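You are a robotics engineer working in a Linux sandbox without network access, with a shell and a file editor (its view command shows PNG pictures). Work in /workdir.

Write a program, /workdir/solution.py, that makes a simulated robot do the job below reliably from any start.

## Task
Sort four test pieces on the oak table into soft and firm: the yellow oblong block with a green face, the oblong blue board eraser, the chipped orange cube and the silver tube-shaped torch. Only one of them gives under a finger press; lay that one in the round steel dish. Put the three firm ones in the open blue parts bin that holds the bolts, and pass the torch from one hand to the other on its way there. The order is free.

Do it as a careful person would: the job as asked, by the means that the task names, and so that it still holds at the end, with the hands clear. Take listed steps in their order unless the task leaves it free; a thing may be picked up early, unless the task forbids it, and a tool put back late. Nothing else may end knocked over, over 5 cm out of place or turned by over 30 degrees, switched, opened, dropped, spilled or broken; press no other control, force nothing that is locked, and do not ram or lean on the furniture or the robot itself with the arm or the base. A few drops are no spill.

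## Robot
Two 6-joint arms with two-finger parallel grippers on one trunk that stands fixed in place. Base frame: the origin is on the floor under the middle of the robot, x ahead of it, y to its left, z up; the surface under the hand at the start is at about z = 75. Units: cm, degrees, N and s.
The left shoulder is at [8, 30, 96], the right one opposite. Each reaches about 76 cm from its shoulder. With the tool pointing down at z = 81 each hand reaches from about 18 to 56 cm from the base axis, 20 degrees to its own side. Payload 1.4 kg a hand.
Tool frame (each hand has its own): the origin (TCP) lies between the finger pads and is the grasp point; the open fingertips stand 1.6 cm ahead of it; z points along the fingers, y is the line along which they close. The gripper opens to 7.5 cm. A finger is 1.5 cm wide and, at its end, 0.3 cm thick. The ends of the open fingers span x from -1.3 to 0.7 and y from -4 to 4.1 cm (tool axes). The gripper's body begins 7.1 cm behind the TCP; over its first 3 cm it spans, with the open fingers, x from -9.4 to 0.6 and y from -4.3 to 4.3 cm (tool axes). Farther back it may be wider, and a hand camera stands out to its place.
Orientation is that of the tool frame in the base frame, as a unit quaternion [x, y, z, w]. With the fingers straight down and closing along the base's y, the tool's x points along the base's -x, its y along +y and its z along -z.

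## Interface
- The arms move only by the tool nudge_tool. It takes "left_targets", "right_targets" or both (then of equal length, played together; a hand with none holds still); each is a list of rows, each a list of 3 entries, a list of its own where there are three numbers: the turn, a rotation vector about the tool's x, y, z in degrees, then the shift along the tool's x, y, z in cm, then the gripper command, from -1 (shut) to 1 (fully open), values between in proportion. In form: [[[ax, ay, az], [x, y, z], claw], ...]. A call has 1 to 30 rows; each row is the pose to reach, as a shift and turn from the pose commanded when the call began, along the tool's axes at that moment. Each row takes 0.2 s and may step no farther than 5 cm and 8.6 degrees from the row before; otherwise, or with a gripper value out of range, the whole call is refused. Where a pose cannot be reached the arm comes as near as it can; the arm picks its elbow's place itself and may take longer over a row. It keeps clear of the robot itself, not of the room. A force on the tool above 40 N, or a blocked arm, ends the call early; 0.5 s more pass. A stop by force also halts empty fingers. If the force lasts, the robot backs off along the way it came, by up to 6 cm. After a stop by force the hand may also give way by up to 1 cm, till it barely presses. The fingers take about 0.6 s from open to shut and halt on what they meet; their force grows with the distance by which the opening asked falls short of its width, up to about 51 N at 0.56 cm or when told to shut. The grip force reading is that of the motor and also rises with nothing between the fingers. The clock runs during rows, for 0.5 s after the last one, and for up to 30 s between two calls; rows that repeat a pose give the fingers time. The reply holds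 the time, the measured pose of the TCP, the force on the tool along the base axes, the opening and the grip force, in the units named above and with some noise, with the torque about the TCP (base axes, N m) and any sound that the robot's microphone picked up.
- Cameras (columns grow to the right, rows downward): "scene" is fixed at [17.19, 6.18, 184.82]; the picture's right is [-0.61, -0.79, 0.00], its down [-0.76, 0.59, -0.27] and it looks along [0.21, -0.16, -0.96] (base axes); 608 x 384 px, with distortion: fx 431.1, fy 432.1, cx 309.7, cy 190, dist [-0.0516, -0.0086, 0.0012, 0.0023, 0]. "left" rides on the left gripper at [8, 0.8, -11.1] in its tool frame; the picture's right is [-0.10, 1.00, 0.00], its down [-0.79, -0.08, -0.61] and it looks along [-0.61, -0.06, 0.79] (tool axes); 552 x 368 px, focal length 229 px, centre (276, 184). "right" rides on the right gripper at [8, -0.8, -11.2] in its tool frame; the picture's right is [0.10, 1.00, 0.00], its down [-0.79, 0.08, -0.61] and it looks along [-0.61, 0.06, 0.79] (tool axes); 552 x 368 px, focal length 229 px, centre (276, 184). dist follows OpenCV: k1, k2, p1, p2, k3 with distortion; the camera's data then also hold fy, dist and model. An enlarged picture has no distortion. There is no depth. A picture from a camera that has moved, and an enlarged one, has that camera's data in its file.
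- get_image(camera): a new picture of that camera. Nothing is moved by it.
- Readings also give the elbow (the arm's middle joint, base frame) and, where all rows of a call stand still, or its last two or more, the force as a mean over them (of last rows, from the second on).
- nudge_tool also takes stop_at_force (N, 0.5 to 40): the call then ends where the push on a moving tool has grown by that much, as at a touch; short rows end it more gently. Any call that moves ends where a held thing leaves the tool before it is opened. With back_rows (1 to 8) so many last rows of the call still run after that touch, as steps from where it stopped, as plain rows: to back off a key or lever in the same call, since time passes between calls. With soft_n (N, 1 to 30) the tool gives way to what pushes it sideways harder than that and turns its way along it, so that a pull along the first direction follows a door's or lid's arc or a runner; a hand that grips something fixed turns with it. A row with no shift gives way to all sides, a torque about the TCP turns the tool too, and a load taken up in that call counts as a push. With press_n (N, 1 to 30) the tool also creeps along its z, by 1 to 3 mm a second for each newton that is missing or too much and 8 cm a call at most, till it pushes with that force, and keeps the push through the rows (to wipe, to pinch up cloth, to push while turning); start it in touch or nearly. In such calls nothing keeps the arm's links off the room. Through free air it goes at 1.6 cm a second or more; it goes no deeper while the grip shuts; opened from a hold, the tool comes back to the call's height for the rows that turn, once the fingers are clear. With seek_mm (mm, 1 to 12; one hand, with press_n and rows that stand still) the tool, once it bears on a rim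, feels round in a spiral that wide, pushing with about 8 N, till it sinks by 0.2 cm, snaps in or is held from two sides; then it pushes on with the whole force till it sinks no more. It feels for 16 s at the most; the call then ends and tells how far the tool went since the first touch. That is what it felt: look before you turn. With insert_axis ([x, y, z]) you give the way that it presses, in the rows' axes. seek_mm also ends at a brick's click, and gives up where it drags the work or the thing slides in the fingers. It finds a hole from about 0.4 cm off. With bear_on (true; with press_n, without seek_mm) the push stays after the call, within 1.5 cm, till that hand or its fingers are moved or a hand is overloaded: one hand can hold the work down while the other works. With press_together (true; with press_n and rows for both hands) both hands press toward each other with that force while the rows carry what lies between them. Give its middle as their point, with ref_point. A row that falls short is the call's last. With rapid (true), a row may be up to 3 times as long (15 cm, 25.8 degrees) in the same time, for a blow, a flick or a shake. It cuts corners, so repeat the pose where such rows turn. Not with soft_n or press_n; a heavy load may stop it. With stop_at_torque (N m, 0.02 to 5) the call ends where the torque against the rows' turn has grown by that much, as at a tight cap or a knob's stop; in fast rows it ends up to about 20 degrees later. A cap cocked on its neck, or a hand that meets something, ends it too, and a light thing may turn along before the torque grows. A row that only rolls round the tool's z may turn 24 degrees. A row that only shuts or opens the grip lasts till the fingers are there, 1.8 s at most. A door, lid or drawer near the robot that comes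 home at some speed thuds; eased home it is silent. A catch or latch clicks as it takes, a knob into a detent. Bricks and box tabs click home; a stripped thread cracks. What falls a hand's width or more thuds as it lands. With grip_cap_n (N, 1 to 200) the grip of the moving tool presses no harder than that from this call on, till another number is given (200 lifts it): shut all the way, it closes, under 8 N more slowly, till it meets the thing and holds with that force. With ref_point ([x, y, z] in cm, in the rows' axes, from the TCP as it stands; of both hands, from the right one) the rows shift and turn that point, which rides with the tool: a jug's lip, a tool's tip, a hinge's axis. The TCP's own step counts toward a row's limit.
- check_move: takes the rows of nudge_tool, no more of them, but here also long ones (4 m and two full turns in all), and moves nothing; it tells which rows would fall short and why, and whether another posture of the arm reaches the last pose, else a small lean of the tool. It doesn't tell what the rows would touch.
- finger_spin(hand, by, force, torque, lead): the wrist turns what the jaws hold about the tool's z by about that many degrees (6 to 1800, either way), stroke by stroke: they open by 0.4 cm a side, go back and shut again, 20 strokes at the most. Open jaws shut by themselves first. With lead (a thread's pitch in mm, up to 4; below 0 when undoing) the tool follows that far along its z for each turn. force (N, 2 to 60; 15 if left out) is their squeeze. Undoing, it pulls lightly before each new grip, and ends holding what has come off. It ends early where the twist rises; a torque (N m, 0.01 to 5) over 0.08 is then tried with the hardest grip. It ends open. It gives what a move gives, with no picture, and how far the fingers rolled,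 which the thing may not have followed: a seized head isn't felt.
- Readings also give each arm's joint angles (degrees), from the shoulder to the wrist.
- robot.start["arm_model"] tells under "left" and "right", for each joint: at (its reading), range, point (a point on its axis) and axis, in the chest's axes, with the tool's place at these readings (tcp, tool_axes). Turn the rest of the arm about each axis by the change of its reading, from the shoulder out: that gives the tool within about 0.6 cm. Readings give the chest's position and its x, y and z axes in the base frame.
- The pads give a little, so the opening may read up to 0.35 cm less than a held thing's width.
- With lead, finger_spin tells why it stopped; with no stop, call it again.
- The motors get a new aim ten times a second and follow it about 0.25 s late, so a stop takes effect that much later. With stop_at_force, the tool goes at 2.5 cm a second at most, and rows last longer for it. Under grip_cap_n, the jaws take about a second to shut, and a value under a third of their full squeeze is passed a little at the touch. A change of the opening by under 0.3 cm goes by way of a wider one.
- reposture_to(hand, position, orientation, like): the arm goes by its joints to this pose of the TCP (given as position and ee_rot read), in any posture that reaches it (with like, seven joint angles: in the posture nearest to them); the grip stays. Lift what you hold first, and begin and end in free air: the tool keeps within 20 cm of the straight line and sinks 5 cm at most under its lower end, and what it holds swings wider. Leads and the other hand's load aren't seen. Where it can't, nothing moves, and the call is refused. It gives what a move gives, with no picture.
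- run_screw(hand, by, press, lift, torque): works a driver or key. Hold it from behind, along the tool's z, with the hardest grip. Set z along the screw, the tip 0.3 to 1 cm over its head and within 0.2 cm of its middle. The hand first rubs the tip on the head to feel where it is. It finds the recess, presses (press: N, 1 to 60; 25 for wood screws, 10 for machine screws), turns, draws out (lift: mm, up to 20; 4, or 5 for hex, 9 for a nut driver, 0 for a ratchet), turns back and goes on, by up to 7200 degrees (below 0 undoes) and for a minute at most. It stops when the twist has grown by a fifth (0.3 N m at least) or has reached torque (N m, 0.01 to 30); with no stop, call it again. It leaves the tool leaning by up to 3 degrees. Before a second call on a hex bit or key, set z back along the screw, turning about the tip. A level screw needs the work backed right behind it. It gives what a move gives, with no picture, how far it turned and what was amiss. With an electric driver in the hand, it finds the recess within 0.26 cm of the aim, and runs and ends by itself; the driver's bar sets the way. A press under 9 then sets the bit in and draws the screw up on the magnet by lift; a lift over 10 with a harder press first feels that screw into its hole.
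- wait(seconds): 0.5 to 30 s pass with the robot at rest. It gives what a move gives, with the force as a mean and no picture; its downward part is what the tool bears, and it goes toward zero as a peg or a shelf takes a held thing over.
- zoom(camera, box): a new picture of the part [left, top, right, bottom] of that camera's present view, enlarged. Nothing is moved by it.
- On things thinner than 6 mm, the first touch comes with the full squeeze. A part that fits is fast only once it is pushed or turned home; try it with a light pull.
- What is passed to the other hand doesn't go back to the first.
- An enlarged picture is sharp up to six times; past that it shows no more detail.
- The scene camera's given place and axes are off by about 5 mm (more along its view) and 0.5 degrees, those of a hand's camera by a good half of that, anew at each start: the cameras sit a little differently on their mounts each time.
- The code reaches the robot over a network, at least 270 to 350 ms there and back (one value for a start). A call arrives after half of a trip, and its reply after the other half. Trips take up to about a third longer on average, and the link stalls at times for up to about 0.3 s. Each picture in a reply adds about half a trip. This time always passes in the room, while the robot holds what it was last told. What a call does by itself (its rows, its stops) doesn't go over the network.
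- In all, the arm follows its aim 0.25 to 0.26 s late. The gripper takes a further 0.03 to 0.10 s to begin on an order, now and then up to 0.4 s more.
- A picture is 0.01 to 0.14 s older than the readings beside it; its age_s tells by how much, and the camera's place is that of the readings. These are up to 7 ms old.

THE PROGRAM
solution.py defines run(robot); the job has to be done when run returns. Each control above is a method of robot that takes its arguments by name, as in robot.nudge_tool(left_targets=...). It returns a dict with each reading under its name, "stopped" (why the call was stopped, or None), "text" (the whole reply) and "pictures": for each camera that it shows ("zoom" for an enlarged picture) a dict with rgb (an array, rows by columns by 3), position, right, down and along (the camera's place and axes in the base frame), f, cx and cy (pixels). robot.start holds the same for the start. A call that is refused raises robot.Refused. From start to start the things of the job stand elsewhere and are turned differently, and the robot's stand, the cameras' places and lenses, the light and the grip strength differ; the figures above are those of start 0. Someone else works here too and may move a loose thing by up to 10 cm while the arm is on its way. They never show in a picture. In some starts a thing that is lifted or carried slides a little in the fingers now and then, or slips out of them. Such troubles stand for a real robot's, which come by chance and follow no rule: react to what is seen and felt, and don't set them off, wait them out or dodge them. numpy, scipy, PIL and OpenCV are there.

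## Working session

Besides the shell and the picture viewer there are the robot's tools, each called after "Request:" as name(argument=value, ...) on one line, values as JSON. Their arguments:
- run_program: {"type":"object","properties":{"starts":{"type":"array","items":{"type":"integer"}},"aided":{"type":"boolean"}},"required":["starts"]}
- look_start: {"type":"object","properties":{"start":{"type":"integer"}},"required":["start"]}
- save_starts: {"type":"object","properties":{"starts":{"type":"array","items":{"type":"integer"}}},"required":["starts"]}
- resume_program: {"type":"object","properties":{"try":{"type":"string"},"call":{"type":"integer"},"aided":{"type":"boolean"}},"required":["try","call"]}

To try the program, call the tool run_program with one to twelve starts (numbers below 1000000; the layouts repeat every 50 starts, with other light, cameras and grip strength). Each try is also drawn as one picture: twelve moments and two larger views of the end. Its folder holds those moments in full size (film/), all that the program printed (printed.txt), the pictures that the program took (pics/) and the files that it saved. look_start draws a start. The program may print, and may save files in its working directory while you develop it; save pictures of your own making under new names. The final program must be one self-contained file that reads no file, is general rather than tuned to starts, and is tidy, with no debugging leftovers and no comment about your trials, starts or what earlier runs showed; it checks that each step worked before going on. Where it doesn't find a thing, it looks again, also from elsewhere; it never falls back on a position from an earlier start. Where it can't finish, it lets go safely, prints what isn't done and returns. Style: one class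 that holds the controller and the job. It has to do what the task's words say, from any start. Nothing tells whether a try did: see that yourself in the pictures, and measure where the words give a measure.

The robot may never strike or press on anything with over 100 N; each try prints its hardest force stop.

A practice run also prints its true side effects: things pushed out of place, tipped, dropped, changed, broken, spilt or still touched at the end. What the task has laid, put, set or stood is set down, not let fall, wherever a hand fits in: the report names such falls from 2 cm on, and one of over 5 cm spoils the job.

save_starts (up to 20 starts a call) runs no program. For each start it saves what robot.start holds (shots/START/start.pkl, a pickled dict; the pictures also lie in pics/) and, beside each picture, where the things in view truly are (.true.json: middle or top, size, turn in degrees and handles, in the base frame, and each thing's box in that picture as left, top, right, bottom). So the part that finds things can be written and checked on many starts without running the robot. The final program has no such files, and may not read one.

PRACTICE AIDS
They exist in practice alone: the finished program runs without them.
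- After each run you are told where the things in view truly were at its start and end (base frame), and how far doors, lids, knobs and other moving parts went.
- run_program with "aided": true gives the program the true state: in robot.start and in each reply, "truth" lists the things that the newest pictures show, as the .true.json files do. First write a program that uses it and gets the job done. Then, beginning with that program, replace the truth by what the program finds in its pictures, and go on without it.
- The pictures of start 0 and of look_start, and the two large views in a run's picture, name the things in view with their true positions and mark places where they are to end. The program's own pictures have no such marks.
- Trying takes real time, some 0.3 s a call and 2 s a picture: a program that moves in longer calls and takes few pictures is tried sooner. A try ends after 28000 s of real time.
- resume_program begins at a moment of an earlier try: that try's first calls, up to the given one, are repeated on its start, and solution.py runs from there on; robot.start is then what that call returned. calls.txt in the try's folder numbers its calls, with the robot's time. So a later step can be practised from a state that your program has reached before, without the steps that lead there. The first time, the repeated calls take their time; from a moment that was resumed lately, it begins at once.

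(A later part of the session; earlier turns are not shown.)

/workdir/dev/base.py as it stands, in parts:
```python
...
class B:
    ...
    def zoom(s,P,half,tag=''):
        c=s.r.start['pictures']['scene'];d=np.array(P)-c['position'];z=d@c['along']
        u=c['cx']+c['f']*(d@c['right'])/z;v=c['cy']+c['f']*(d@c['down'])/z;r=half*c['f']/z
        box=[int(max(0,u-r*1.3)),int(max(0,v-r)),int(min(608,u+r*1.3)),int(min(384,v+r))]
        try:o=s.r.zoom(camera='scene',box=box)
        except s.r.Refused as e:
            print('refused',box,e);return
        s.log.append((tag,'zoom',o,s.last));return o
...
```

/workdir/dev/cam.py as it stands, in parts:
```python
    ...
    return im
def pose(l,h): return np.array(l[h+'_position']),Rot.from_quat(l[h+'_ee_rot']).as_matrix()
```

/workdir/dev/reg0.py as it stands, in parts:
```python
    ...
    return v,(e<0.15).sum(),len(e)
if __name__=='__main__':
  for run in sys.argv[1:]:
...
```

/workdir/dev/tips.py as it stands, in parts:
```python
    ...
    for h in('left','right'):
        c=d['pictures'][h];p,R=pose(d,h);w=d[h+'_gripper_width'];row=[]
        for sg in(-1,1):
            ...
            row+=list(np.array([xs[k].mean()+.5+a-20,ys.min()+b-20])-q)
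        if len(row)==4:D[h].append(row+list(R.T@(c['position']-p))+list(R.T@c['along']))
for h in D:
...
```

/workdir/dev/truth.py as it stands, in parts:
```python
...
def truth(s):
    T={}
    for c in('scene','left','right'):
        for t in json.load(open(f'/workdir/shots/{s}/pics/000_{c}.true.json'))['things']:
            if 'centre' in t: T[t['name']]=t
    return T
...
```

View /workdir/view/a.png

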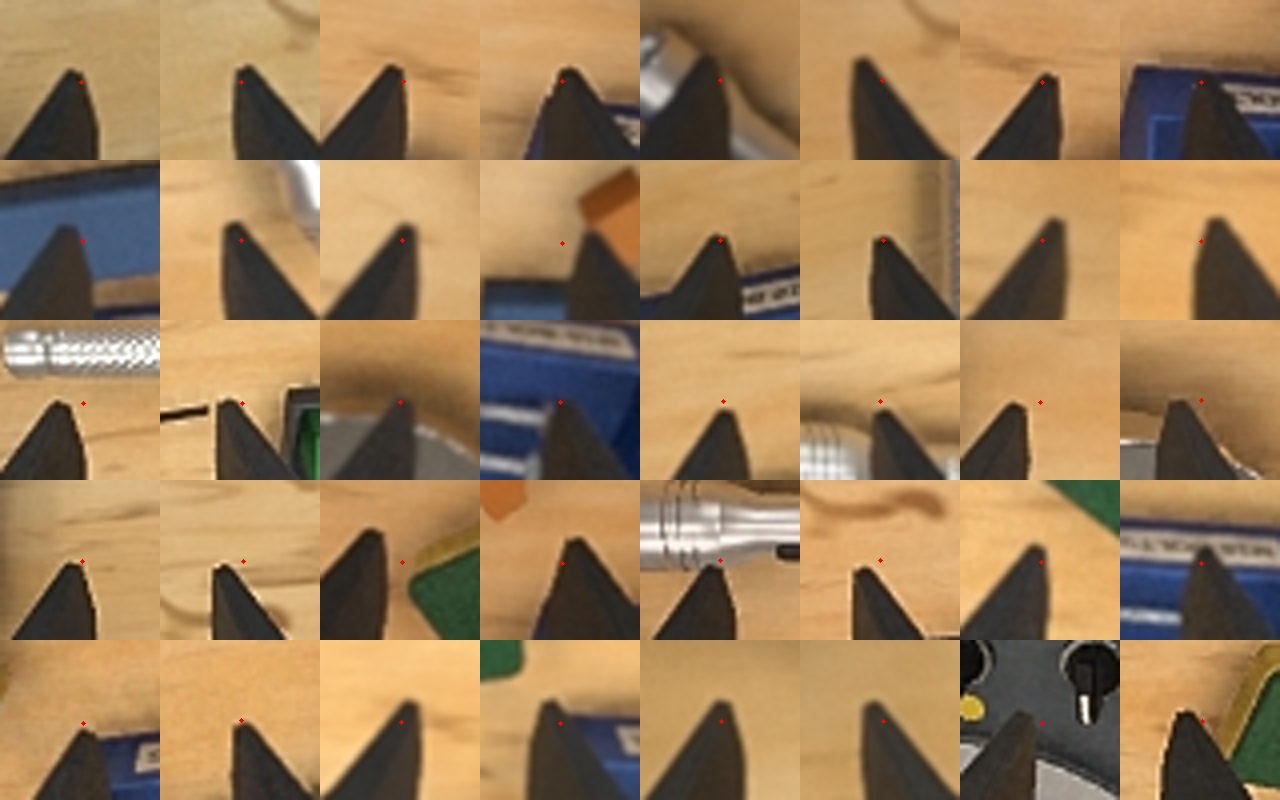

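```bash
cd /workdir && cat > dev/sorter.py <<'E'
"""Sorts four test pieces into soft (steel dish) and firm (blue parts bin).

The scene camera maps the table and the things on it. A hand finds its true pose on that map
by matching the wood grain in its own picture. Every piece is squeezed between the fingers to
tell soft from firm, and the torch changes hands on its way to the bin.

Poses are 4 x 4 matrices, or stacks of them. Units are cm, degrees and N.
"""
from types import SimpleNamespace as Record

import cv2
import numpy as np
from scipy.spatial.distance import cdist
from scipy.spatial.transform import Rotation

TABLE = 75.0
PIECES = ("sponge", "cube", "torch", "eraser")
SIZES = {"sponge": (9.6, 6.6, 3.2), "cube": (3.0, 3.0, 3.0), "torch": (16.7, 4.4, 4.4),
         "eraser": (11.2, 5.0, 3.0), "bin": (20.0, 14.0, 9.0), "dish": (14.8, 14.8, 4.2)}
CORNER_RADIUS = {"sponge": 0.9, "cube": 0.05, "eraser": 0.7, "dish": 7.4}
TORCH_PROFILE = np.array([(-8.35, 1.5), (2.4, 1.5), (4.1, 2.2), (8.35, 2.2)])  # along, radius
FLOORS = {"bin": 0.3, "dish": 1.0}
BOLT_HEIGHT = 1.5
SLOTS = {"cube": (-7.6, -2.0), "torch": (0.0, 4.2), "eraser": (0.5, -1.0), "sponge": (0.5, -1.0)}

FULL_OPENING = 7.5
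FINGERTIP = (0.5, 0.18, 1.6)  # tool x, offset from the pad, tool z
FINGER_OUTLINE = np.array([  # tool x, tool z, thickness
    (0.6, -6.3, 2.8), (0.6, -5.0, 2.8), (0.6, -2.5, 1.5), (0.6, 1.6, 0.3), (-0.7, 1.6, 0.3),
    (-5.3, -2.9, 1.6), (-7.2, -4.0, 2.2), (-9.4, -4.6, 2.4), (-9.4, -6.3, 2.6), (0.6, -4.6, 2.6)])
SHELF = ((2.0, 0.0, 82.0), (14.0, 42.0, 3.5))  # the robot's own: middle, half size
LIGHT_PRESS, HARD_PRESS, FULL_PRESS = 4, 14, 200
SOFT_GIVE = 0.6

MAP_ORIGIN, MAP_SIZE, MAP_CELL = np.array([10.0, -65.0]), np.array([85.0, 130.0]), 0.125


def shift(x=0.0, y=0.0, z=0.0):
    offset = np.stack(np.broadcast_arrays(x, y, z), -1)
    pose = np.tile(np.eye(4), offset.shape[:-1] + (1, 1))
    pose[..., :3, 3] = offset
    return pose


def turn(axis, degrees):
    angle = np.radians(degrees)
    i, j = {"x": (1, 2), "y": (2, 0), "z": (0, 1)}[axis]
    pose = np.tile(np.eye(4), np.shape(angle) + (1, 1))
    pose[..., i, i] = pose[..., j, j] = np.cos(angle)
    pose[..., j, i], pose[..., i, j] = np.sin(angle), -np.sin(angle)
    return pose


def frame(axes, origin):
    pose = shift(*origin)
    pose[:3, :3] = axes
    return pose


def pointing_down(lean):
    """The tool pointing down, with its fingers swung forward by `lean`."""
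    return turn("y", 180.0 - np.asarray(lean))


def transform(pose, points):
    return points @ np.swapaxes(pose[..., :3, :3], -1, -2) + pose[..., None, :3, 3]


def difference(pose, origin):
    """Shift and rotation vector, along the base axes, that lead from `origin` to `pose`."""
    spin = Rotation.from_matrix(pose[..., :3, :3] @ np.swapaxes(origin[..., :3, :3], -1, -2))
    return np.concatenate([pose[..., :3, 3] - origin[..., :3, 3], spin.as_rotvec(degrees=True)], -1)


def displaced(pose, change):
    """The pose after a shift and a turn about its own origin; the reverse of `difference`."""
    result = shift(*np.moveaxis(pose[..., :3, 3] + change[..., :3], -1, 0))
    spin = Rotation.from_rotvec(change[..., 3:], degrees=True)
    result[..., :3, :3] = spin.as_matrix() @ pose[..., :3, :3]
    return result


def line(start, end, count=12):
    return displaced(start, np.linspace(0, 1, count)[:, None] * difference(end, start))


def combinations(*values):
    return [grid.ravel().astype(float) for grid in np.meshgrid(*values, indexing="ij")]


def box_distance(points, half):
    excess = np.abs(points) - half
    return np.linalg.norm(np.maximum(excess, 0), axis=-1) + np.minimum(excess.max(-1), 0)


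def shortfall(value, wanted, least):
    """A cost that is 0 from `wanted` up, 1 at `least` and infinite below that."""
    return np.where(value < least, np.inf, (np.maximum(wanted - value, 0) / (wanted - least)) ** 2)


class Sorter:
    """The controller and the job. A step that does not work out raises RuntimeError."""

    def __init__(self, robot):
        self.robot = robot
        self.readings = robot.start
        self.arms = [self.make_arm(name) for name in ("left", "right")]
        self.things = {}
        self.soft = {}
        self.placed = {}
        self.torch_taker = None
        self.scene = self.grain = self.bare = self.clutter = self.bolts = None

    # ---------------------------------------------------------------- kinematics

    def make_arm(self, name):
        model = self.robot.start["arm_model"][name]
        chest = np.array(self.robot.start["chest position"])
        points, axes = np.array(model["point"]) + chest, np.array(model["axis"])
        tool = frame(model["tool_axes"], model["tcp"] + chest)
        wrist = points[6] + axes[6] * ((points[5] - points[6]) @ axes[6])
        arm = Record(
            name=name, side=np.sign(points[0, 1]), base=np.append(points[0, :2], points[1, 2]),
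            shoulder=np.linalg.norm((points[1] - points[0])[:2]),
            links=np.linalg.norm(np.diff([points[1], points[3], points[4], wrist], axis=0), axis=1),
            wrist=(wrist - tool[:3, 3]) @ tool[:3, :3],
            aim=self.read_pose(name),  # the pose last commanded
            lag=np.zeros(6),           # from the pose read to the pose commanded
            error=np.zeros(6),         # from the pose read to the true pose on the map
            tips={-1: [], 1: []}, opening=FULL_OPENING, piece=None, grip=None)
        joints = [0, 1, 3, 4, 5, 6]
        ranges, now = np.array(model["range"])[joints], np.array(model["at"])[joints]
        arm.limits = ranges - ranges.mean(1, keepdims=True)
        arm.limits[1:4] = (ranges + (self.joint_angles(arm, tool)[0] - now)[:, None])[1:4]
        arm.rest = (shift(*arm.base) @ turn("z", 65 * arm.side) @ shift(27, 0, 3)
                    @ pointing_down(12))
        return arm

    @staticmethod
    def joint_angles(arm, pose):
        """Angles for a pose, or for the nearest one in reach, and the reach left over."""
        upper, fore, last = arm.links
        wrist = pose[..., :3, :3] @ arm.wrist + pose[..., :3, 3] - arm.base
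        swing = np.arctan2(wrist[..., 1], wrist[..., 0])
        axes = turn("z", -np.degrees(swing)) @ pose
        pitch = np.arctan2(axes[..., 0, 2], axes[..., 2, 2]) % (2 * np.pi)
        yaw = -np.arcsin(np.clip(axes[..., 1, 2], -1, 1))
        roll = np.arctan2(axes[..., 1, 0], axes[..., 1, 1])
        out = np.hypot(wrist[..., 0], wrist[..., 1]) - arm.shoulder - last * np.sin(pitch)
        up = wrist[..., 2] - last * np.cos(pitch)
        span = np.hypot(out, up)
        elbow = np.arccos(np.clip((span**2 - upper**2 - fore**2) / (2 * upper * fore), -1, 0.98))
        lift = np.arctan2(out, up) - np.arctan2(fore * np.sin(elbow), upper + fore * np.cos(elbow))
        angles = np.stack([swing, lift, elbow, pitch - lift - elbow, yaw, roll], -1)
        return np.degrees(angles), upper + fore - span

    @staticmethod
    def tool_pose(arm, angles):
        swing, lift, elbow, pitch, yaw, roll = np.moveaxis(angles, -1, 0)
        pose = shift(*arm.base) @ turn("z", swing) @ shift(arm.shoulder)
        for angle, length in zip((lift, elbow, pitch), arm.links):
            pose = pose @ turn("y", angle) @ shift(z=length)
        return pose @ turn("x", yaw) @ turn("z", roll) @ shift(*-arm.wrist)

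    def within_reach(self, arm, poses):
        angles = self.joint_angles(arm, poses)[0]
        return self.tool_pose(arm, np.clip(angles, arm.limits[:, 0] + 1, arm.limits[:, 1] - 1))

    def strain(self, arm, poses):
        """Cost of coming near a joint's stop or the end of the reach."""
        angles, spare = self.joint_angles(arm, displaced(poses, -arm.error))
        room = np.minimum(angles - arm.limits[:, 0], arm.limits[:, 1] - angles).min(-1)
        return 3 * shortfall(room, 12, 4) + 3 * shortfall(spare, 2.2, 0.7)

    def read_pose(self, name):
        axes = Rotation.from_quat(self.readings[name + "_ee_rot"]).as_matrix()
        return frame(axes, self.readings[name + "_position"])

    def true_pose(self, arm):
        return displaced(self.read_pose(arm.name), arm.error)

    def aimed_pose(self, arm):
        return displaced(displaced(arm.aim, -arm.lag), arm.error)

    def width(self, arm):
        return self.readings[arm.name + "_gripper_width"]

    def other(self, arm):
        return self.arms[arm is self.arms[0]]

    # ---------------------------------------------------------------- shapes

    @staticmethod
    def parts(thing):
        """Corner points of the convex parts of a thing, about its middle."""
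        half = np.array(thing.size) / 2
        angle = np.radians(np.arange(7.5, 360, 15))
        circle = np.stack([np.cos(angle), np.sin(angle)], 1)
        if thing.name == "torch":
            rings = [np.insert(radius * circle, 0, along, 1) for along, radius in TORCH_PROFILE]
            return [np.vstack(rings[:2]), np.vstack(rings[1:])]
        if thing.name == "bin":
            wall = [(-1, -1), (-1, 0), (-0.5, 1), (1, 1), (1, -1)]
            lip = [(-0.5, 0.9), (-0.5, 1), (1, 1), (1, 0.9)]
            return [half * [(x, y, z) for x, z in outline for y in (-across, across)]
                    for outline, across in ((wall, 1), (lip, 1.07))]
        radius = CORNER_RADIUS[thing.name]
        outline = radius * circle + np.sign(circle) * (half[:2] - radius)
        levels = [half[2]] if thing.name == "dish" else [half[2], -half[2]]
        return [np.vstack([np.insert(outline, 2, level, 1) for level in levels])]

    @staticmethod
    def piece_balls(piece):
        """Balls (x, y, z, radius) that outline a piece."""
        if piece.name == "torch":
            along, angle = combinations(np.linspace(-8.35, 8.35, 13), np.radians(range(0, 360, 45)))
            radius = np.interp(along, *TORCH_PROFILE.T)
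            return np.stack([along, radius * np.cos(angle), radius * np.sin(angle), 0 * along], 1)
        half = np.array(piece.size) / 2 - 0.3
        grid = combinations(*[np.linspace(-h, h, int(1.6 * h) + 2) for h in half[:2]],
                            [-half[2], half[2]])
        return np.insert(np.stack(grid, 1), 3, 0.3, 1)

    @staticmethod
    def hand_balls(opening):
        """Balls (x, y, z, radius) that outline the fingers, the wrist and the camera."""
        x, z, thickness = np.vstack([
            np.linspace(a, b, int(np.linalg.norm(b - a) / 1.1) + 1, endpoint=False)
            for a, b in zip(FINGER_OUTLINE, FINGER_OUTLINE[1:])]).T
        fingers = [np.stack([x, side * (opening / 2 + face * thickness), z, 0 * x], 1)
                   for side in (-1, 1) for face in (0, 1)]
        body = combinations(np.linspace(-8.6, -0.2, 6), np.linspace(-3.5, 3.5, 4), -7.1, 1.3)
        stalk = combinations(np.arange(0, 8, 1.2), 0, -11.6, 1.0)
        rest = [(-4.4, 0, -11, 3.2), (-4.4, 0, -17, 5.0), (8.6, 0, -11.8, 2.0)]
        return np.vstack(fingers + [np.stack(body, 1), np.stack(stalk, 1), rest])

    @staticmethod
    def grip_width(piece):
        return 2 * TORCH_PROFILE[0, 1] if piece.name == "torch" else piece.size[1]

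    @staticmethod
    def distance(thing, points):
        """Distance from points to a thing; the bin and the dish are hollow."""
        local = (points - thing.pose[:3, 3]) @ thing.pose[:3, :3]
        x, y, z = np.moveaxis(local, -1, 0)
        half = np.array(thing.size) / 2
        if thing.name == "torch":
            gaps = np.abs(x) - half[0], np.hypot(y, z) - np.interp(x, *TORCH_PROFILE.T)
        elif thing.name == "bin":
            inside = np.minimum(half[0] - np.abs(x), half[1] - np.abs(y)) - 0.35
            outside = np.maximum(np.abs(x) - half[0], np.abs(y) - half[1] - 0.5 * (z > 3))
            slope = 0.74 * (z - 0.9 * np.maximum(x + half[0], 0))
            front = np.hypot(np.maximum(np.abs(x + half[0] - 0.15) - 0.2, 0), np.maximum(z, 0))
            inside = np.minimum(half[0] - x, half[1] - np.abs(y)) - 0.35
            gaps = np.maximum(inside, outside), np.maximum(z - half[2], slope)
            return np.minimum(np.hypot(*np.maximum(gaps, 0)), np.maximum(front, outside))
        elif thing.name == "dish":
            radius = np.hypot(x, y)
            wall = np.interp(z, (-1, half[2]), (6.1, 6.9))
            gaps = np.maximum(wall - radius, radius - half[0]), z - half[2]
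        else:
            return box_distance(local, half)
        return np.hypot(*np.maximum(gaps, 0))

    def clearance(self, poses, balls, ignore=None):
        """For each pose, the least gap between the balls and what is on or at the table."""
        points = transform(poses, balls[:, :3])
        gap = points[..., 2] - TABLE - self.on_map(self.clutter, points) + 0.8
        gap = np.minimum(gap, box_distance(points - SHELF[0], SHELF[1]) - 1.5)
        for thing in self.things.values():
            if thing.name != ignore:
                gap = np.minimum(gap, self.distance(thing, points))
        return (gap - balls[:, 3]).min(-1)

    @staticmethod
    def on_map(layer, points):
        cells = np.clip((points[..., :2] - MAP_ORIGIN) / MAP_CELL, 0, np.array(layer.shape) - 1)
        return layer[cells[..., 0].astype(int), cells[..., 1].astype(int)]

    # ---------------------------------------------------------------- pictures

    @staticmethod
    def make_view(picture):
        """A picture with its camera and with a mask for each colour, balanced on the oak."""
        smooth = cv2.GaussianBlur(picture["rgb"].astype(np.float32), (0, 0), 0.8) + 8
        red, green, blue = np.moveaxis(np.log(smooth), -1, 0)
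        u, v, light = red - green, blue - green, smooth[..., 1] / 185
        oak = (u > 0.03) & (u < 0.45) & (v > -0.75) & (v < -0.2) & (light > 0.55)
        if oak.mean() > 0.03:
            u, v = u - np.median(u[oak]) + 0.23, v - np.median(v[oak]) - 0.42
            light = light / np.median(light[oak])
        tint = v + 1.6 * u
        grey = (v > -0.27) & (v < 0.06) & (np.abs(tint) < 0.2)
        colours = {
            "oak": (v < -0.3) & (u < 0.38) & (np.abs(tint + 0.04) < 0.15) & (light > 0.3),
            "sponge": (tint < -0.24) & (v < -0.18) & (v > -1.1),
            "cube": (u > 0.39) & (v < -0.5) & (np.abs(tint - 0.08) < 0.25),
            "eraser": (v > 0.04) & (v < 0.34) & (u < -0.08) & (u + v < 0.09),
            "bin": (v > 0.34) | (v > 0.04) & (u < 0.15) & (u + v >= 0.09),
            "torch": grey & (light > 0.42),
            "dish": grey,
            "dark": grey & (light <= 0.42)}
        axes = np.stack([picture[key] for key in ("right", "down", "along")], 1)
        lens = np.array([[picture["f"], 0, picture["cx"] - 0.5],
                         [0, picture["f"], picture["cy"] - 0.5], [0, 0, 1]])
        return Record(pose=frame(axes, picture["position"]), lens=lens, colours=colours,
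                      shade=green + blue, valid=picture["rgb"].any(-1), rgb=picture["rgb"])

    @staticmethod
    def project(view, points):
        local = (points - view.pose[:3, 3]) @ view.pose[:3, :3]
        return local[..., :2] / np.maximum(local[..., 2:], 1.0) * view.lens[0, 0] + view.lens[:2, 2]

    @staticmethod
    def from_above(view, layer, height, cell=MAP_CELL):
        """A layer of a picture laid on the map, as if all of it lay at the given height."""
        corner = np.append(MAP_ORIGIN, height) - view.pose[:3, 3]
        plane = np.stack([(0, cell, 0), (cell, 0, 0), corner], 1)
        rows, columns = np.indices(layer.shape)
        rays = np.stack([columns, rows, np.ones_like(rows)], -1) @ np.linalg.inv(view.lens).T
        sink = -(rays @ view.pose[2, :3]) / np.linalg.norm(rays, axis=-1)
        sharp = sink > np.sqrt(abs(corner[2]) / view.lens[0, 0] / 0.45)
        return cv2.warpPerspective(
            np.float32(layer * (view.valid & sharp)), view.lens @ view.pose[:3, :3].T @ plane,
            tuple(int(side / cell) for side in MAP_SIZE[::-1]),
            flags=cv2.INTER_LINEAR | cv2.WARP_INVERSE_MAP)

    def scene_view(self):
        """The scene camera's picture at twice its size, put together from four enlargements."""
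        whole = self.robot.start["pictures"]["scene"]
        height, width = whole["rgb"].shape[:2]
        joined = dict(whole, f=2 * whole["f"], cx=2 * whole["cx"], cy=2 * whole["cy"],
                      rgb=np.zeros((2 * height, 2 * width, 3), np.uint8))
        for left, top in zip(*combinations((0, 0.47), (0, 0.47))):
            box = np.array([left, top, left + 0.53, top + 0.53]) * [width, height, width, height]
            tile = self.robot.zoom(camera="scene", box=box.astype(int).tolist())["pictures"]["zoom"]
            scale = joined["f"] / tile["f"]
            x, y = (joined[key] - 0.5 - scale * (tile[key] - 0.5) for key in ("cx", "cy"))
            cv2.warpAffine(tile["rgb"], np.array([[scale, 0, x], [0, scale, y]]),
                           (2 * width, 2 * height), joined["rgb"], borderMode=cv2.BORDER_TRANSPARENT)
        return self.make_view(joined)

    def hand_view(self, arm, reply=None):
        """A picture from a hand's camera, which also tells where that hand truly is."""
        picture = (reply or self.robot.get_image(camera=arm.name))["pictures"][arm.name]
        view, tool = self.make_view(picture), self.read_pose(arm.name)
        view.pose = np.linalg.inv(tool) @ view.pose
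        self.correct_mount(arm, view)
        balls = self.hand_balls(self.width(arm))[:, :3]
        near = balls[(balls[:, 2] > -9)]
        hand = [near[near[:, 2] < -5.5]] + [
            near[(side * near[:, 1] >= 0) & (near[:, 2] > -7)] for side in (-1, 1)]
        hidden = self.paint(view.valid.shape, [self.project(view, part) for part in hand])
        view.valid &= cv2.dilate(hidden, np.ones((5, 5), np.uint8)) == 0
        self.register(arm, view, tool)
        return view

    def correct_mount(self, arm, view):
        """Moves the camera, given in the tool's frame, so that the fingertips line up."""
        normal, moment = 0.02 * np.eye(3), np.zeros(3)
        for side, sightings in arm.tips.items():
            tip = np.array([FINGERTIP[0], side * (self.width(arm) / 2 + FINGERTIP[1]), FINGERTIP[2]])
            if arm.piece is None and self.width(arm) > 4:
                wedge = np.array([(-1, 0), (1, 0), (13, 16), (-4, 16), (-4, 8)]) * (side, 1) + (14, 8)
                left, top = self.project(view, tip).astype(int) - (28, 22)
                area = np.float32(view.colours["dark"][top:top + 52, left:left + 57])
                match = cv2.matchTemplate(area, np.float32(self.paint((24, 29), [wedge])),
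                                          cv2.TM_CCOEFF_NORMED)
                _, score, _, (x, y) = cv2.minMaxLoc(match)
                if score > 0.85:
                    ray = view.pose[:3, :3] @ np.linalg.solve(view.lens, (left + x + 14, top + y + 8, 1))
                    across = np.eye(3) - np.outer(ray, ray) / (ray @ ray)
                    sightings.append(np.vstack([across, across @ (tip - view.pose[:3, 3])]))
            if sightings:
                mean = np.mean(sightings, 0)
                normal, moment = normal + mean[:3], moment + mean[3]
        view.pose[:3, 3] += np.linalg.solve(normal, moment)

    def wood_grain(self, view):
        """The fine pattern of the table top on the map, and where it can be seen."""
        oak = np.uint8(self.from_above(view, view.colours["oak"], TABLE) > 0.5)
        oak = np.float32(cv2.erode(cv2.medianBlur(oak, 5), np.ones((7, 7), np.uint8)))
        shade = self.from_above(view, view.shade, TABLE) * oak
        fine, coarse = (cv2.GaussianBlur(shade, (0, 0), sigma)
                        / (cv2.GaussianBlur(oak, (0, 0), sigma) + 1e-6) for sigma in (0.8, 4))
        return np.clip(fine - coarse, -0.12, 0.12) * oak, oak

    def match_grain(self, view, search, half=20):
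        """Table points as a view has them, and the same points on the map."""
        grain, oak = self.wood_grain(view)
        shared = cv2.blur(oak * self.bare, (2 * half + 1,) * 2)
        wide, pairs = half + search, []
        for i, j in np.argwhere(shared[wide:-wide:half, wide:-wide:half] > 0.55) * half + wide:
            match = cv2.matchTemplate(
                self.grain[i - wide:i + wide + 1, j - wide:j + wide + 1],
                grain[i - half:i + half + 1, j - half:j + half + 1], cv2.TM_CCOEFF_NORMED)
            _, score, _, (b, a) = cv2.minMaxLoc(match)
            if score > 0.4 and 0 < min(a, b) and max(a, b) < 2 * search:
                before, after = match[[a - 1, a], [b, b - 1]], match[[a + 1, a], [b, b + 1]]
                peak = (a, b) + 0.5 * (after - before) / (2 * score - before - after + 1e-6)
                pairs.append([(i, j), peak + (i - search, j - search)])
        return np.moveaxis(np.reshape(pairs, (-1, 2, 2)) * MAP_CELL + MAP_ORIGIN, 1, 0)

    def register(self, arm, view, tool):
        """Puts a hand's view on the map; the hand's error is updated where the grain matches."""
        mount, pose = view.pose, displaced(tool, arm.error)
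        random = np.random.default_rng(0)
        for search, tolerance in ((40, 0.6), (20, 0.3), (8, 0.2), (4, 0.15)):
            view.pose = pose @ mount
            seen, mapped = self.match_grain(view, search)
            if len(seen) < 6:
                break
            rays = (np.insert(seen, 2, TABLE, 1) - view.pose[:3, 3]) @ view.pose[:3, :3]
            nudged = displaced(pose, 0.01 * np.eye(6)) @ mount
            rays, origins = rays @ np.swapaxes(nudged[:, :3, :3], 1, 2), nudged[:, None, :3, 3]
            hits = origins + rays * (TABLE - origins[..., 2:]) / rays[..., 2:]
            slopes = np.moveaxis(hits[..., :2] - seen, 0, -1) / 0.01
            prior = np.diag((0.5 * tolerance / np.array([0.7, 0.7, 0.5, 2.5, 2.5, 2.5])) ** 2)
            agree = random.random((150, len(seen))).argsort(1) < 3
            for _ in range(4):
                normal = np.tensordot(agree, np.swapaxes(slopes, 1, 2) @ slopes, 1) + prior
                moment = agree @ np.einsum("nki,nk->ni", slopes, mapped - seen)
                changes = np.linalg.solve(normal, moment[..., None])[..., 0]
                misses = np.einsum("nki,ti->tnk", slopes, changes) - (mapped - seen)
                agree = np.linalg.norm(misses, axis=-1) < tolerance
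            support = agree.sum(1)
            pose = displaced(pose, changes[support.argmax()])
        else:
            view.support = (support.max(), len(seen))
            if support.max() >= max(12, 0.5 * len(seen)):
                arm.error = difference(pose, tool)
        view.pose = displaced(tool, arm.error) @ mount

    # ---------------------------------------------------------------- finding things

    @staticmethod
    def paint(shape, outlines):
        mask = np.zeros(shape, np.uint8)
        for outline in outlines:
            cv2.fillConvexPoly(mask, cv2.convexHull(np.int32(np.round(outline * 16))), 1, shift=4)
        return mask

    def fit(self, thing, views, moves, stiffness=0.0):
        """The pose, reached by the given small moves, in which a thing best covers its colour."""
        parts, windows = self.parts(thing), []
        for view in views:
            pixels = self.project(view, transform(thing.pose, np.vstack(parts)))
            margin = 3 * view.lens[0, 0] / np.linalg.norm((thing.pose - view.pose)[:3, 3])
            low, high = np.clip([pixels.min(0) - margin, pixels.max(0) + margin],
                                0, view.valid.shape[::-1]).astype(int)
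            crop = np.s_[low[1]:high[1], low[0]:high[0]]
            against = 0.4 if thing.name == "torch" else 1.0  # bare metal mirrors other colours
            votes = np.where(view.colours[thing.name][crop], 1, -against) * view.valid[crop]
            if (votes > 0).sum() > 50:
                windows.append((view, low, np.float32(votes / (votes > 0).sum())))

        def score(change):
            placed = [transform(displaced(thing.pose, change), part) for part in parts]
            cover = sum(np.vdot(votes, self.paint(votes.shape, [self.project(view, part) - low
                                                                for part in placed]))
                        for view, low, votes in windows)
            return cover - stiffness * np.linalg.norm(change / (1, 1, 1, 8, 8, 8))

        steps = np.stack(combinations(*[(-1, 0, 1)] * len(moves)), 1)
        steps = steps[np.isin(np.abs(steps).sum(1), (1, 2))] @ moves
        change = np.zeros(6)
        best = score(change)
        for scale in (0.8, 0.4, 0.2, 0.1, 0.05):
            for _ in range(8):
                scores = [score(change + scale * step) for step in steps]
                if max(scores) <= best:
                    break
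                best, change = max(scores), change + scale * steps[np.argmax(scores)]
        return Record(name=thing.name, size=thing.size, pose=displaced(thing.pose, change))

    def fit_lying(self, thing, views, stiffness=0.0):
        return self.fit(thing, views, np.diag([1, 1, 0, 0, 0, 10])[[0, 1, 5]], stiffness)

    def likeness(self, thing, view):
        """The share of a thing's outline that has its colour, less that share just around it."""
        outlines = [self.project(view, transform(thing.pose, part)) for part in self.parts(thing)]
        inside = self.paint(view.valid.shape, outlines)
        rim = 2 * int(0.7 * view.lens[0, 0] / np.linalg.norm((thing.pose - view.pose)[:3, 3])) + 1
        around = cv2.dilate(inside, np.ones((rim, rim), np.uint8)) - inside
        inside, around = (view.colours[thing.name][(area > 0) & view.valid] for area in (inside, around))
        return inside.mean() - around.mean() if min(inside.size, around.size) > 50 else 0.0

    def find(self, name, view):
        """The best match for a thing in a view, or None."""
        length, width, height = SIZES[name]
        sizes = [SIZES[name]] + [(length, height, width)] * (name in ("sponge", "eraser"))
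        period = {"dish": 10, "cube": 90, "sponge": 180, "eraser": 180}.get(name, 360)
        yaws = range(-80, 91, 10) if name == "bin" else range(0, period, 10)
        cell, found = 0.25, []
        reach = int((np.hypot(length, width) / 2 + 1.5) / cell)
        for size in sizes:
            parts = self.parts(Record(name=name, size=size))
            layer = self.from_above(view, view.colours[name], TABLE + 0.7 * size[2], cell)
            seeds = []
            for yaw in yaws:
                outlines = [transform(turn("z", yaw), part)[:, :2] / cell + reach for part in parts]
                inside = self.paint((2 * reach + 1,) * 2, outlines)
                around = cv2.dilate(inside, np.ones((11, 11), np.uint8)) - inside
                match = cv2.filter2D(layer, -1, inside / inside.sum() - around / around.sum(),
                                     borderType=cv2.BORDER_CONSTANT)
                _, score, _, place = cv2.minMaxLoc(match)
                seeds.append((score, yaw, *(MAP_ORIGIN + cell * np.array(place[::-1]))))
            for score, yaw, x, y in sorted(seeds)[-2:]:
                for flip in (0, 180) if name == "torch" else (0,):
                    if score > 0.25:
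                        pose = shift(x, y, TABLE + size[2] / 2) @ turn("z", yaw + flip)
                        found.append(self.fit_lying(Record(name=name, size=size, pose=pose), [view]))
        scores = [self.likeness(thing, view) for thing in found]
        return found[np.argmax(scores)] if max(scores, default=0) > 0.55 else None

    def map_table(self):
        """Takes the table's grain from the scene, and a height for whatever else covers it."""
        self.grain, self.bare = self.wood_grain(self.scene)
        known = self.paint(self.scene.valid.shape, [
            self.project(self.scene, transform(thing.pose, part))
            for thing in self.things.values() for part in self.parts(thing)])
        unknown = ~self.scene.colours["oak"] & (cv2.dilate(known, np.ones((13, 13), np.uint8)) == 0)
        self.top = self.paint(self.bare.shape, [np.argwhere(cv2.erode(self.bare, np.ones((5, 5))))[:, ::-1]])
        covered = np.uint8(self.from_above(self.scene, unknown, TABLE + 2) > 0.5) & self.top
        depth = cv2.distanceTransform(cv2.medianBlur(covered, 5), cv2.DIST_L2, 3) * MAP_CELL
        self.clutter = cv2.dilate(np.clip(4 * (depth - 0.5), 0, 8), np.ones((25, 25), np.uint8))
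E
cat > dev/t_find.py <<'E'
import sys,os,time;sys.path.insert(0,'dev')
from sorter import *;from truth import *
np.set_printoptions(precision=2,suppress=True,linewidth=170)
NM={'sponge':'sponge','eraser':'board eraser','cube':'chipped orange cube','torch':'torch','bin':'blue parts bin','dish':'steel parts dish'}
M={'left':[],'right':[]}
for s in sys.argv[1:]:
    d=pickle.load(open(f'shots/{s}/start.pkl','rb'));S=Sorter(Record(start=d))
    for a in S.arms:
        T=S.read_pose(a.name);q=S.joint_angles(a,T)[0]
        if s==sys.argv[1]:print(a.limits.T,q,d[a.name+'_joint angles'],difference(S.tool_pose(a,q),T),a.links,a.wrist,S.joint_angles(a,a.rest))
        v=S.make_view(d['pictures'][a.name]);v.pose=np.linalg.inv(T)@v.pose;p=v.pose[:3,3].copy();S.correct_mount(a,v)
        if a.tips[1] and a.tips[-1]:M[a.name].append((v.pose[:3,3]-p)@v.pose[:3,:3])
        else: print(s,a.name,[len(x) for x in a.tips.values()],end='; ')
for h in M:print(h,len(M[h]),np.mean(M[h],0),np.std(M[h],0))
print(len(S.hand_balls(5)))
E
python3 dev/t_find.py $(ls shots)
```

```text
[[-160.5   -87.91  -11.86  -73.97  -88.   -118.  ]
 [ 160.5   118.09  161.14  102.03   88.    118.  ]] [ -0.37   4.52  74.49 100.88  -0.46   0.09] [0.3, 4.7, 0.0, 88.1, 87.1, 90.4, -0.2] [ 0. -0.  0.  0.  0. -0.] [26.4  25.22  7.4 ] [ -4.32   0.   -16.65] (array([65.  , -2.11, 89.74, 80.37,  0.  ,  0.  ]), np.float64(15.026263338475786))
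[[-160.5   -88.01  -11.74  -74.31  -88.   -118.  ]
 [ 160.5   117.99  161.26  101.69   88.    118.  ]] [ 25.19   6.47  72.28 101.11  -0.31  25.19] [25.1, 6.4, 0.0, 86.1, 87.3, 89.6, 25.1] [-0.  0.  0.  0. -0. -0.] [26.41 25.22  7.39] [ -4.42  -0.   -16.63] (array([-65.  ,  -1.88,  89.56,  80.32,  -0.  ,  -0.  ]), np.float64(14.971068787360515))
0 right [1, 0]; 11 right [0, 1]; 12 right [1, 0]; 15 right [0, 1]; 18 right [0, 1]; 2 right [1, 0]; 3 right [0, 1]; 4 left [1, 0]; 51 right [1, 0]; 52 right [0, 1]; 56 right [0, 1]; 57 right [0, 1]; 60 left [0, 1]; 61 right [0, 1]; 63 right [0, 1]; 69 right [0, 1]; 7 left [1, 0]; 9 left [0, 1]; 9 right [0, 1]; left 36 [-0.11 -0.24  0.39] [0.17 0.18 0.33]
right 25 [ 0.06 -0.2   0.3 ] [0.2  0.17 0.42]
174
```

```bash
cd /workdir && python3 - <<'E'
s=open('dev/sorter.py').read()
s=s.replace('"dark": grey & (light <= 0.42)}','"dark": (light < 0.58) & (v > -0.42) & (v < 0.1) & (np.abs(tint) < 0.25)}')
s=s.replace("FINGERTIP = (0.5, 0.18, 1.6)","FINGERTIP = (0.4, 0.22, 1.6)")
s=s.replace("""            inside = np.minimum(half[0] - np.abs(x), half[1] - np.abs(y)) - 0.35
""","")
open('dev/sorter.py','w').write(s)
E
python3 dev/t_find.py $(ls shots) | tail -3
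cat > dev/t_find2.py <<'E'
import sys,os,time;sys.path.insert(0,'dev')
from sorter import *;from truth import *;from mont import mont
np.set_printoptions(precision=2,suppress=True,linewidth=170)
NM={'sponge':'sponge','eraser':'board eraser','cube':'chipped orange cube','torch':'torch','bin':'blue parts bin','dish':'steel parts dish'}
def draw(S,v,things):
    im=np.ascontiguousarray(v.rgb[...,::-1])
    for t in things:
        for p in S.parts(t):cv2.polylines(im,[cv2.convexHull(np.int32(S.project(v,transform(t.pose,p))*16))],True,(255,0,255),1,cv2.LINE_AA,4)
    return im
if __name__=='__main__':
  for s in sys.argv[1:]:
    d=pickle.load(open(f'shots/{s}/start.pkl','rb'));S=Sorter(Record(start=d));T=truth(s)
    c=d['pictures']['scene'];K=np.array([[c['f'],0,c['cx']-.5],[0,c['fy'],c['cy']-.5],[0,0,1]]);K2=np.array([[2*c['f'],0,2*c['cx']-.5],[0,2*c['f'],2*c['cy']-.5],[0,0,1]])
    m=cv2.initUndistortRectifyMap(K,c['dist'],None,K2,(1216,768),cv2.CV_32F)
    v=S.make_view(dict(c,f=2*c['f'],cx=2*c['cx'],cy=2*c['cy'],rgb=cv2.remap(c['rgb'],*m,cv2.INTER_CUBIC)))
    t0=time.time();o=s;off=None
    for n in['bin','dish','sponge','eraser','cube','torch']:
        t=S.find(n,v);tr=T.get(NM[n])
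        if t is None:o+=f' |{n} NONE';continue
        o+=f' |{n[:2]} {S.likeness(t,v):.2f}'
        if tr:
            e=t.pose[:2,3]-tr['centre'][:2]
            if off is None:off=e
            per={'cube':90,'eraser':180}.get(n,360)
            o+=f' {np.hypot(*(e-off)):.1f}'
            if n not in('sponge','dish'):o+=f" {(np.degrees(np.arctan2(t.pose[1,0],t.pose[0,0]))-tr['yaw']-90*(n=='bin')+per/2)%per-per/2:.0f}"
            if t.size!=SIZES[n]:o+=' SIDE'
    print(o,round(time.time()-t0,1))
E
python3 dev/t_find2.py $(seq 50 69)
```

```text
0 right [1, 0]; 1 right [1, 0]; 10 left [0, 1]; 11 right [0, 0]; 12 right [0, 1]; 13 left [0, 1]; 15 right [0, 1]; 2 left [0, 1]; 2 right [1, 0]; 3 left [0, 1]; 4 left [1, 0]; 50 right [1, 0]; 51 right [1, 0]; 52 left [0, 1]; 54 left [0, 1]; 56 right [0, 1]; 57 left [0, 1]; 57 right [0, 1]; 58 right [1, 0]; 59 right [1, 0]; 60 left [0, 1]; 61 left [0, 1]; 62 right [0, 1]; 63 left [0, 1]; 63 right [0, 1]; 64 left [0, 1]; 65 right [1, 0]; 67 right [1, 0]; 68 right [0, 1]; 7 right [1, 0]; 9 right [0, 1]; left 28 [-0.07  0.03  0.12] [0.17 0.2  0.34]
right 21 [0.04 0.11 0.12] [0.2  0.17 0.41]
174
50 |bi 0.87 0.0 0 |dish NONE |sp 0.63 1.2 SIDE |er 0.77 0.3 -0 |cu 0.66 0.5 8 |to 0.69 0.3 -1 1.8
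51 |bi 0.92 0.0 0 |di 0.80 0.2 |sp 0.77 0.2 |er 0.79 0.2 2 |cube NONE |to 0.80 18.5 56 1.9
52 |bi 0.90 0.0 1 |di 0.78 0.4 |sp 0.92 0.6 |er 0.78 0.4 2 |cu 0.75 0.4 -12 |to 0.66 0.7 -1 1.9
53 |bi 0.92 0.0 -0 |di 0.80 0.3 |sp 0.91 0.5 |er 0.83 0.1 0 SIDE |cu 0.73 0.2 9 |to 0.62 1.0 4 1.9
54 |bi 0.87 0.0 1 |di 0.76 0.4 |sponge NONE |er 0.61 89.0 2 |cu 0.71 0.7 -7 |torch NONE 2.0
55 |bi 0.85 0.0 0 |di 0.68 0.3 |sp 0.96 0.7 |er 0.82 0.8 -5 |cu 0.75 0.3 0 |to 0.75 0.5 2 1.9
56 |bi 0.88 |di 0.85 |sp 0.94 0.0 |er 0.80 0.6 2 SIDE |cu 0.72 0.3 3 |to 0.68 0.5 2 1.9
57 |bi 0.91 0.0 1 |di 0.87 |sp 0.93 0.1 |er 0.74 0.3 8 |cu 0.71 0.1 -15 |to 0.68 0.6 0 2.0
58 |bi 0.91 0.0 -1 |di 0.83 0.1 |sponge NONE |er 0.68 1.2 -0 SIDE |cu 0.80 0.1 0 |to 0.73 0.1 2 1.9
59 |bi 0.88 0.0 -0 |di 0.79 0.2 |sp 0.92 0.6 |er 0.91 0.3 -0 SIDE |cu 0.76 0.5 0 |to 0.65 1.9 2 2.0
60 |bin NONE |di 0.90 0.0 |sp 0.88 0.3 |er 0.85 0.8 0 SIDE |cu 0.69 0.5 6 |to 0.69 1.0 4 1.8
61 |bi 0.90 0.0 -2 |di 0.95 0.3 |sp 0.90 0.4 |er 0.86 0.3 -0 SIDE |cu 0.74 0.3 3 |to 0.66 0.7 -3 1.9
62 |bi 0.91 0.0 0 |di 0.84 |sp 0.95 0.0 |er 0.79 0.1 1 |cu 0.72 0.2 11 |to 0.67 0.4 3 1.8
63 |bi 0.91 0.0 -1 |di 0.81 |sp 0.92 0.3 |er 0.83 0.4 -3 SIDE |cu 0.77 0.2 -12 |to 0.68 0.0 6 1.9
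64 |bi 0.90 0.0 -0 |di 0.84 0.3 |sp 0.91 0.3 |er 0.83 0.5 0 SIDE |cu 0.75 0.2 -10 |to 0.69 0.6 -1 2.0
65 |bi 0.90 0.0 -0 |di 0.84 0.1 |sp 0.59 1.7 SIDE |er 0.74 0.2 1 SIDE |cu 0.76 0.1 -3 |to 0.68 0.5 2 1.8
66 |bi 0.89 0.0 0 |di 0.85 0.5 |sp 0.91 0.2 |er 0.74 0.5 6 |cu 0.69 0.4 22 |to 0.74 0.3 -2 1.8
67 |bi 0.89 0.0 0 |di 0.82 0.3 |sp 0.94 0.6 |er 0.75 0.4 -2 SIDE |cu 0.79 0.5 0 |to 0.69 0.6 0 1.9
68 |bi 0.90 0.0 0 |di 0.80 |sp 0.92 0.3 |er 0.81 0.4 -2 SIDE |cu 0.73 0.5 -34 |to 0.78 0.4 3 1.9
69 |bi 0.90 0.0 0 |di 0.82 0.4 |sp 0.97 0.4 |er 0.80 0.5 -2 |cu 0.78 0.5 0 |to 0.66 0.5 1 1.9
```

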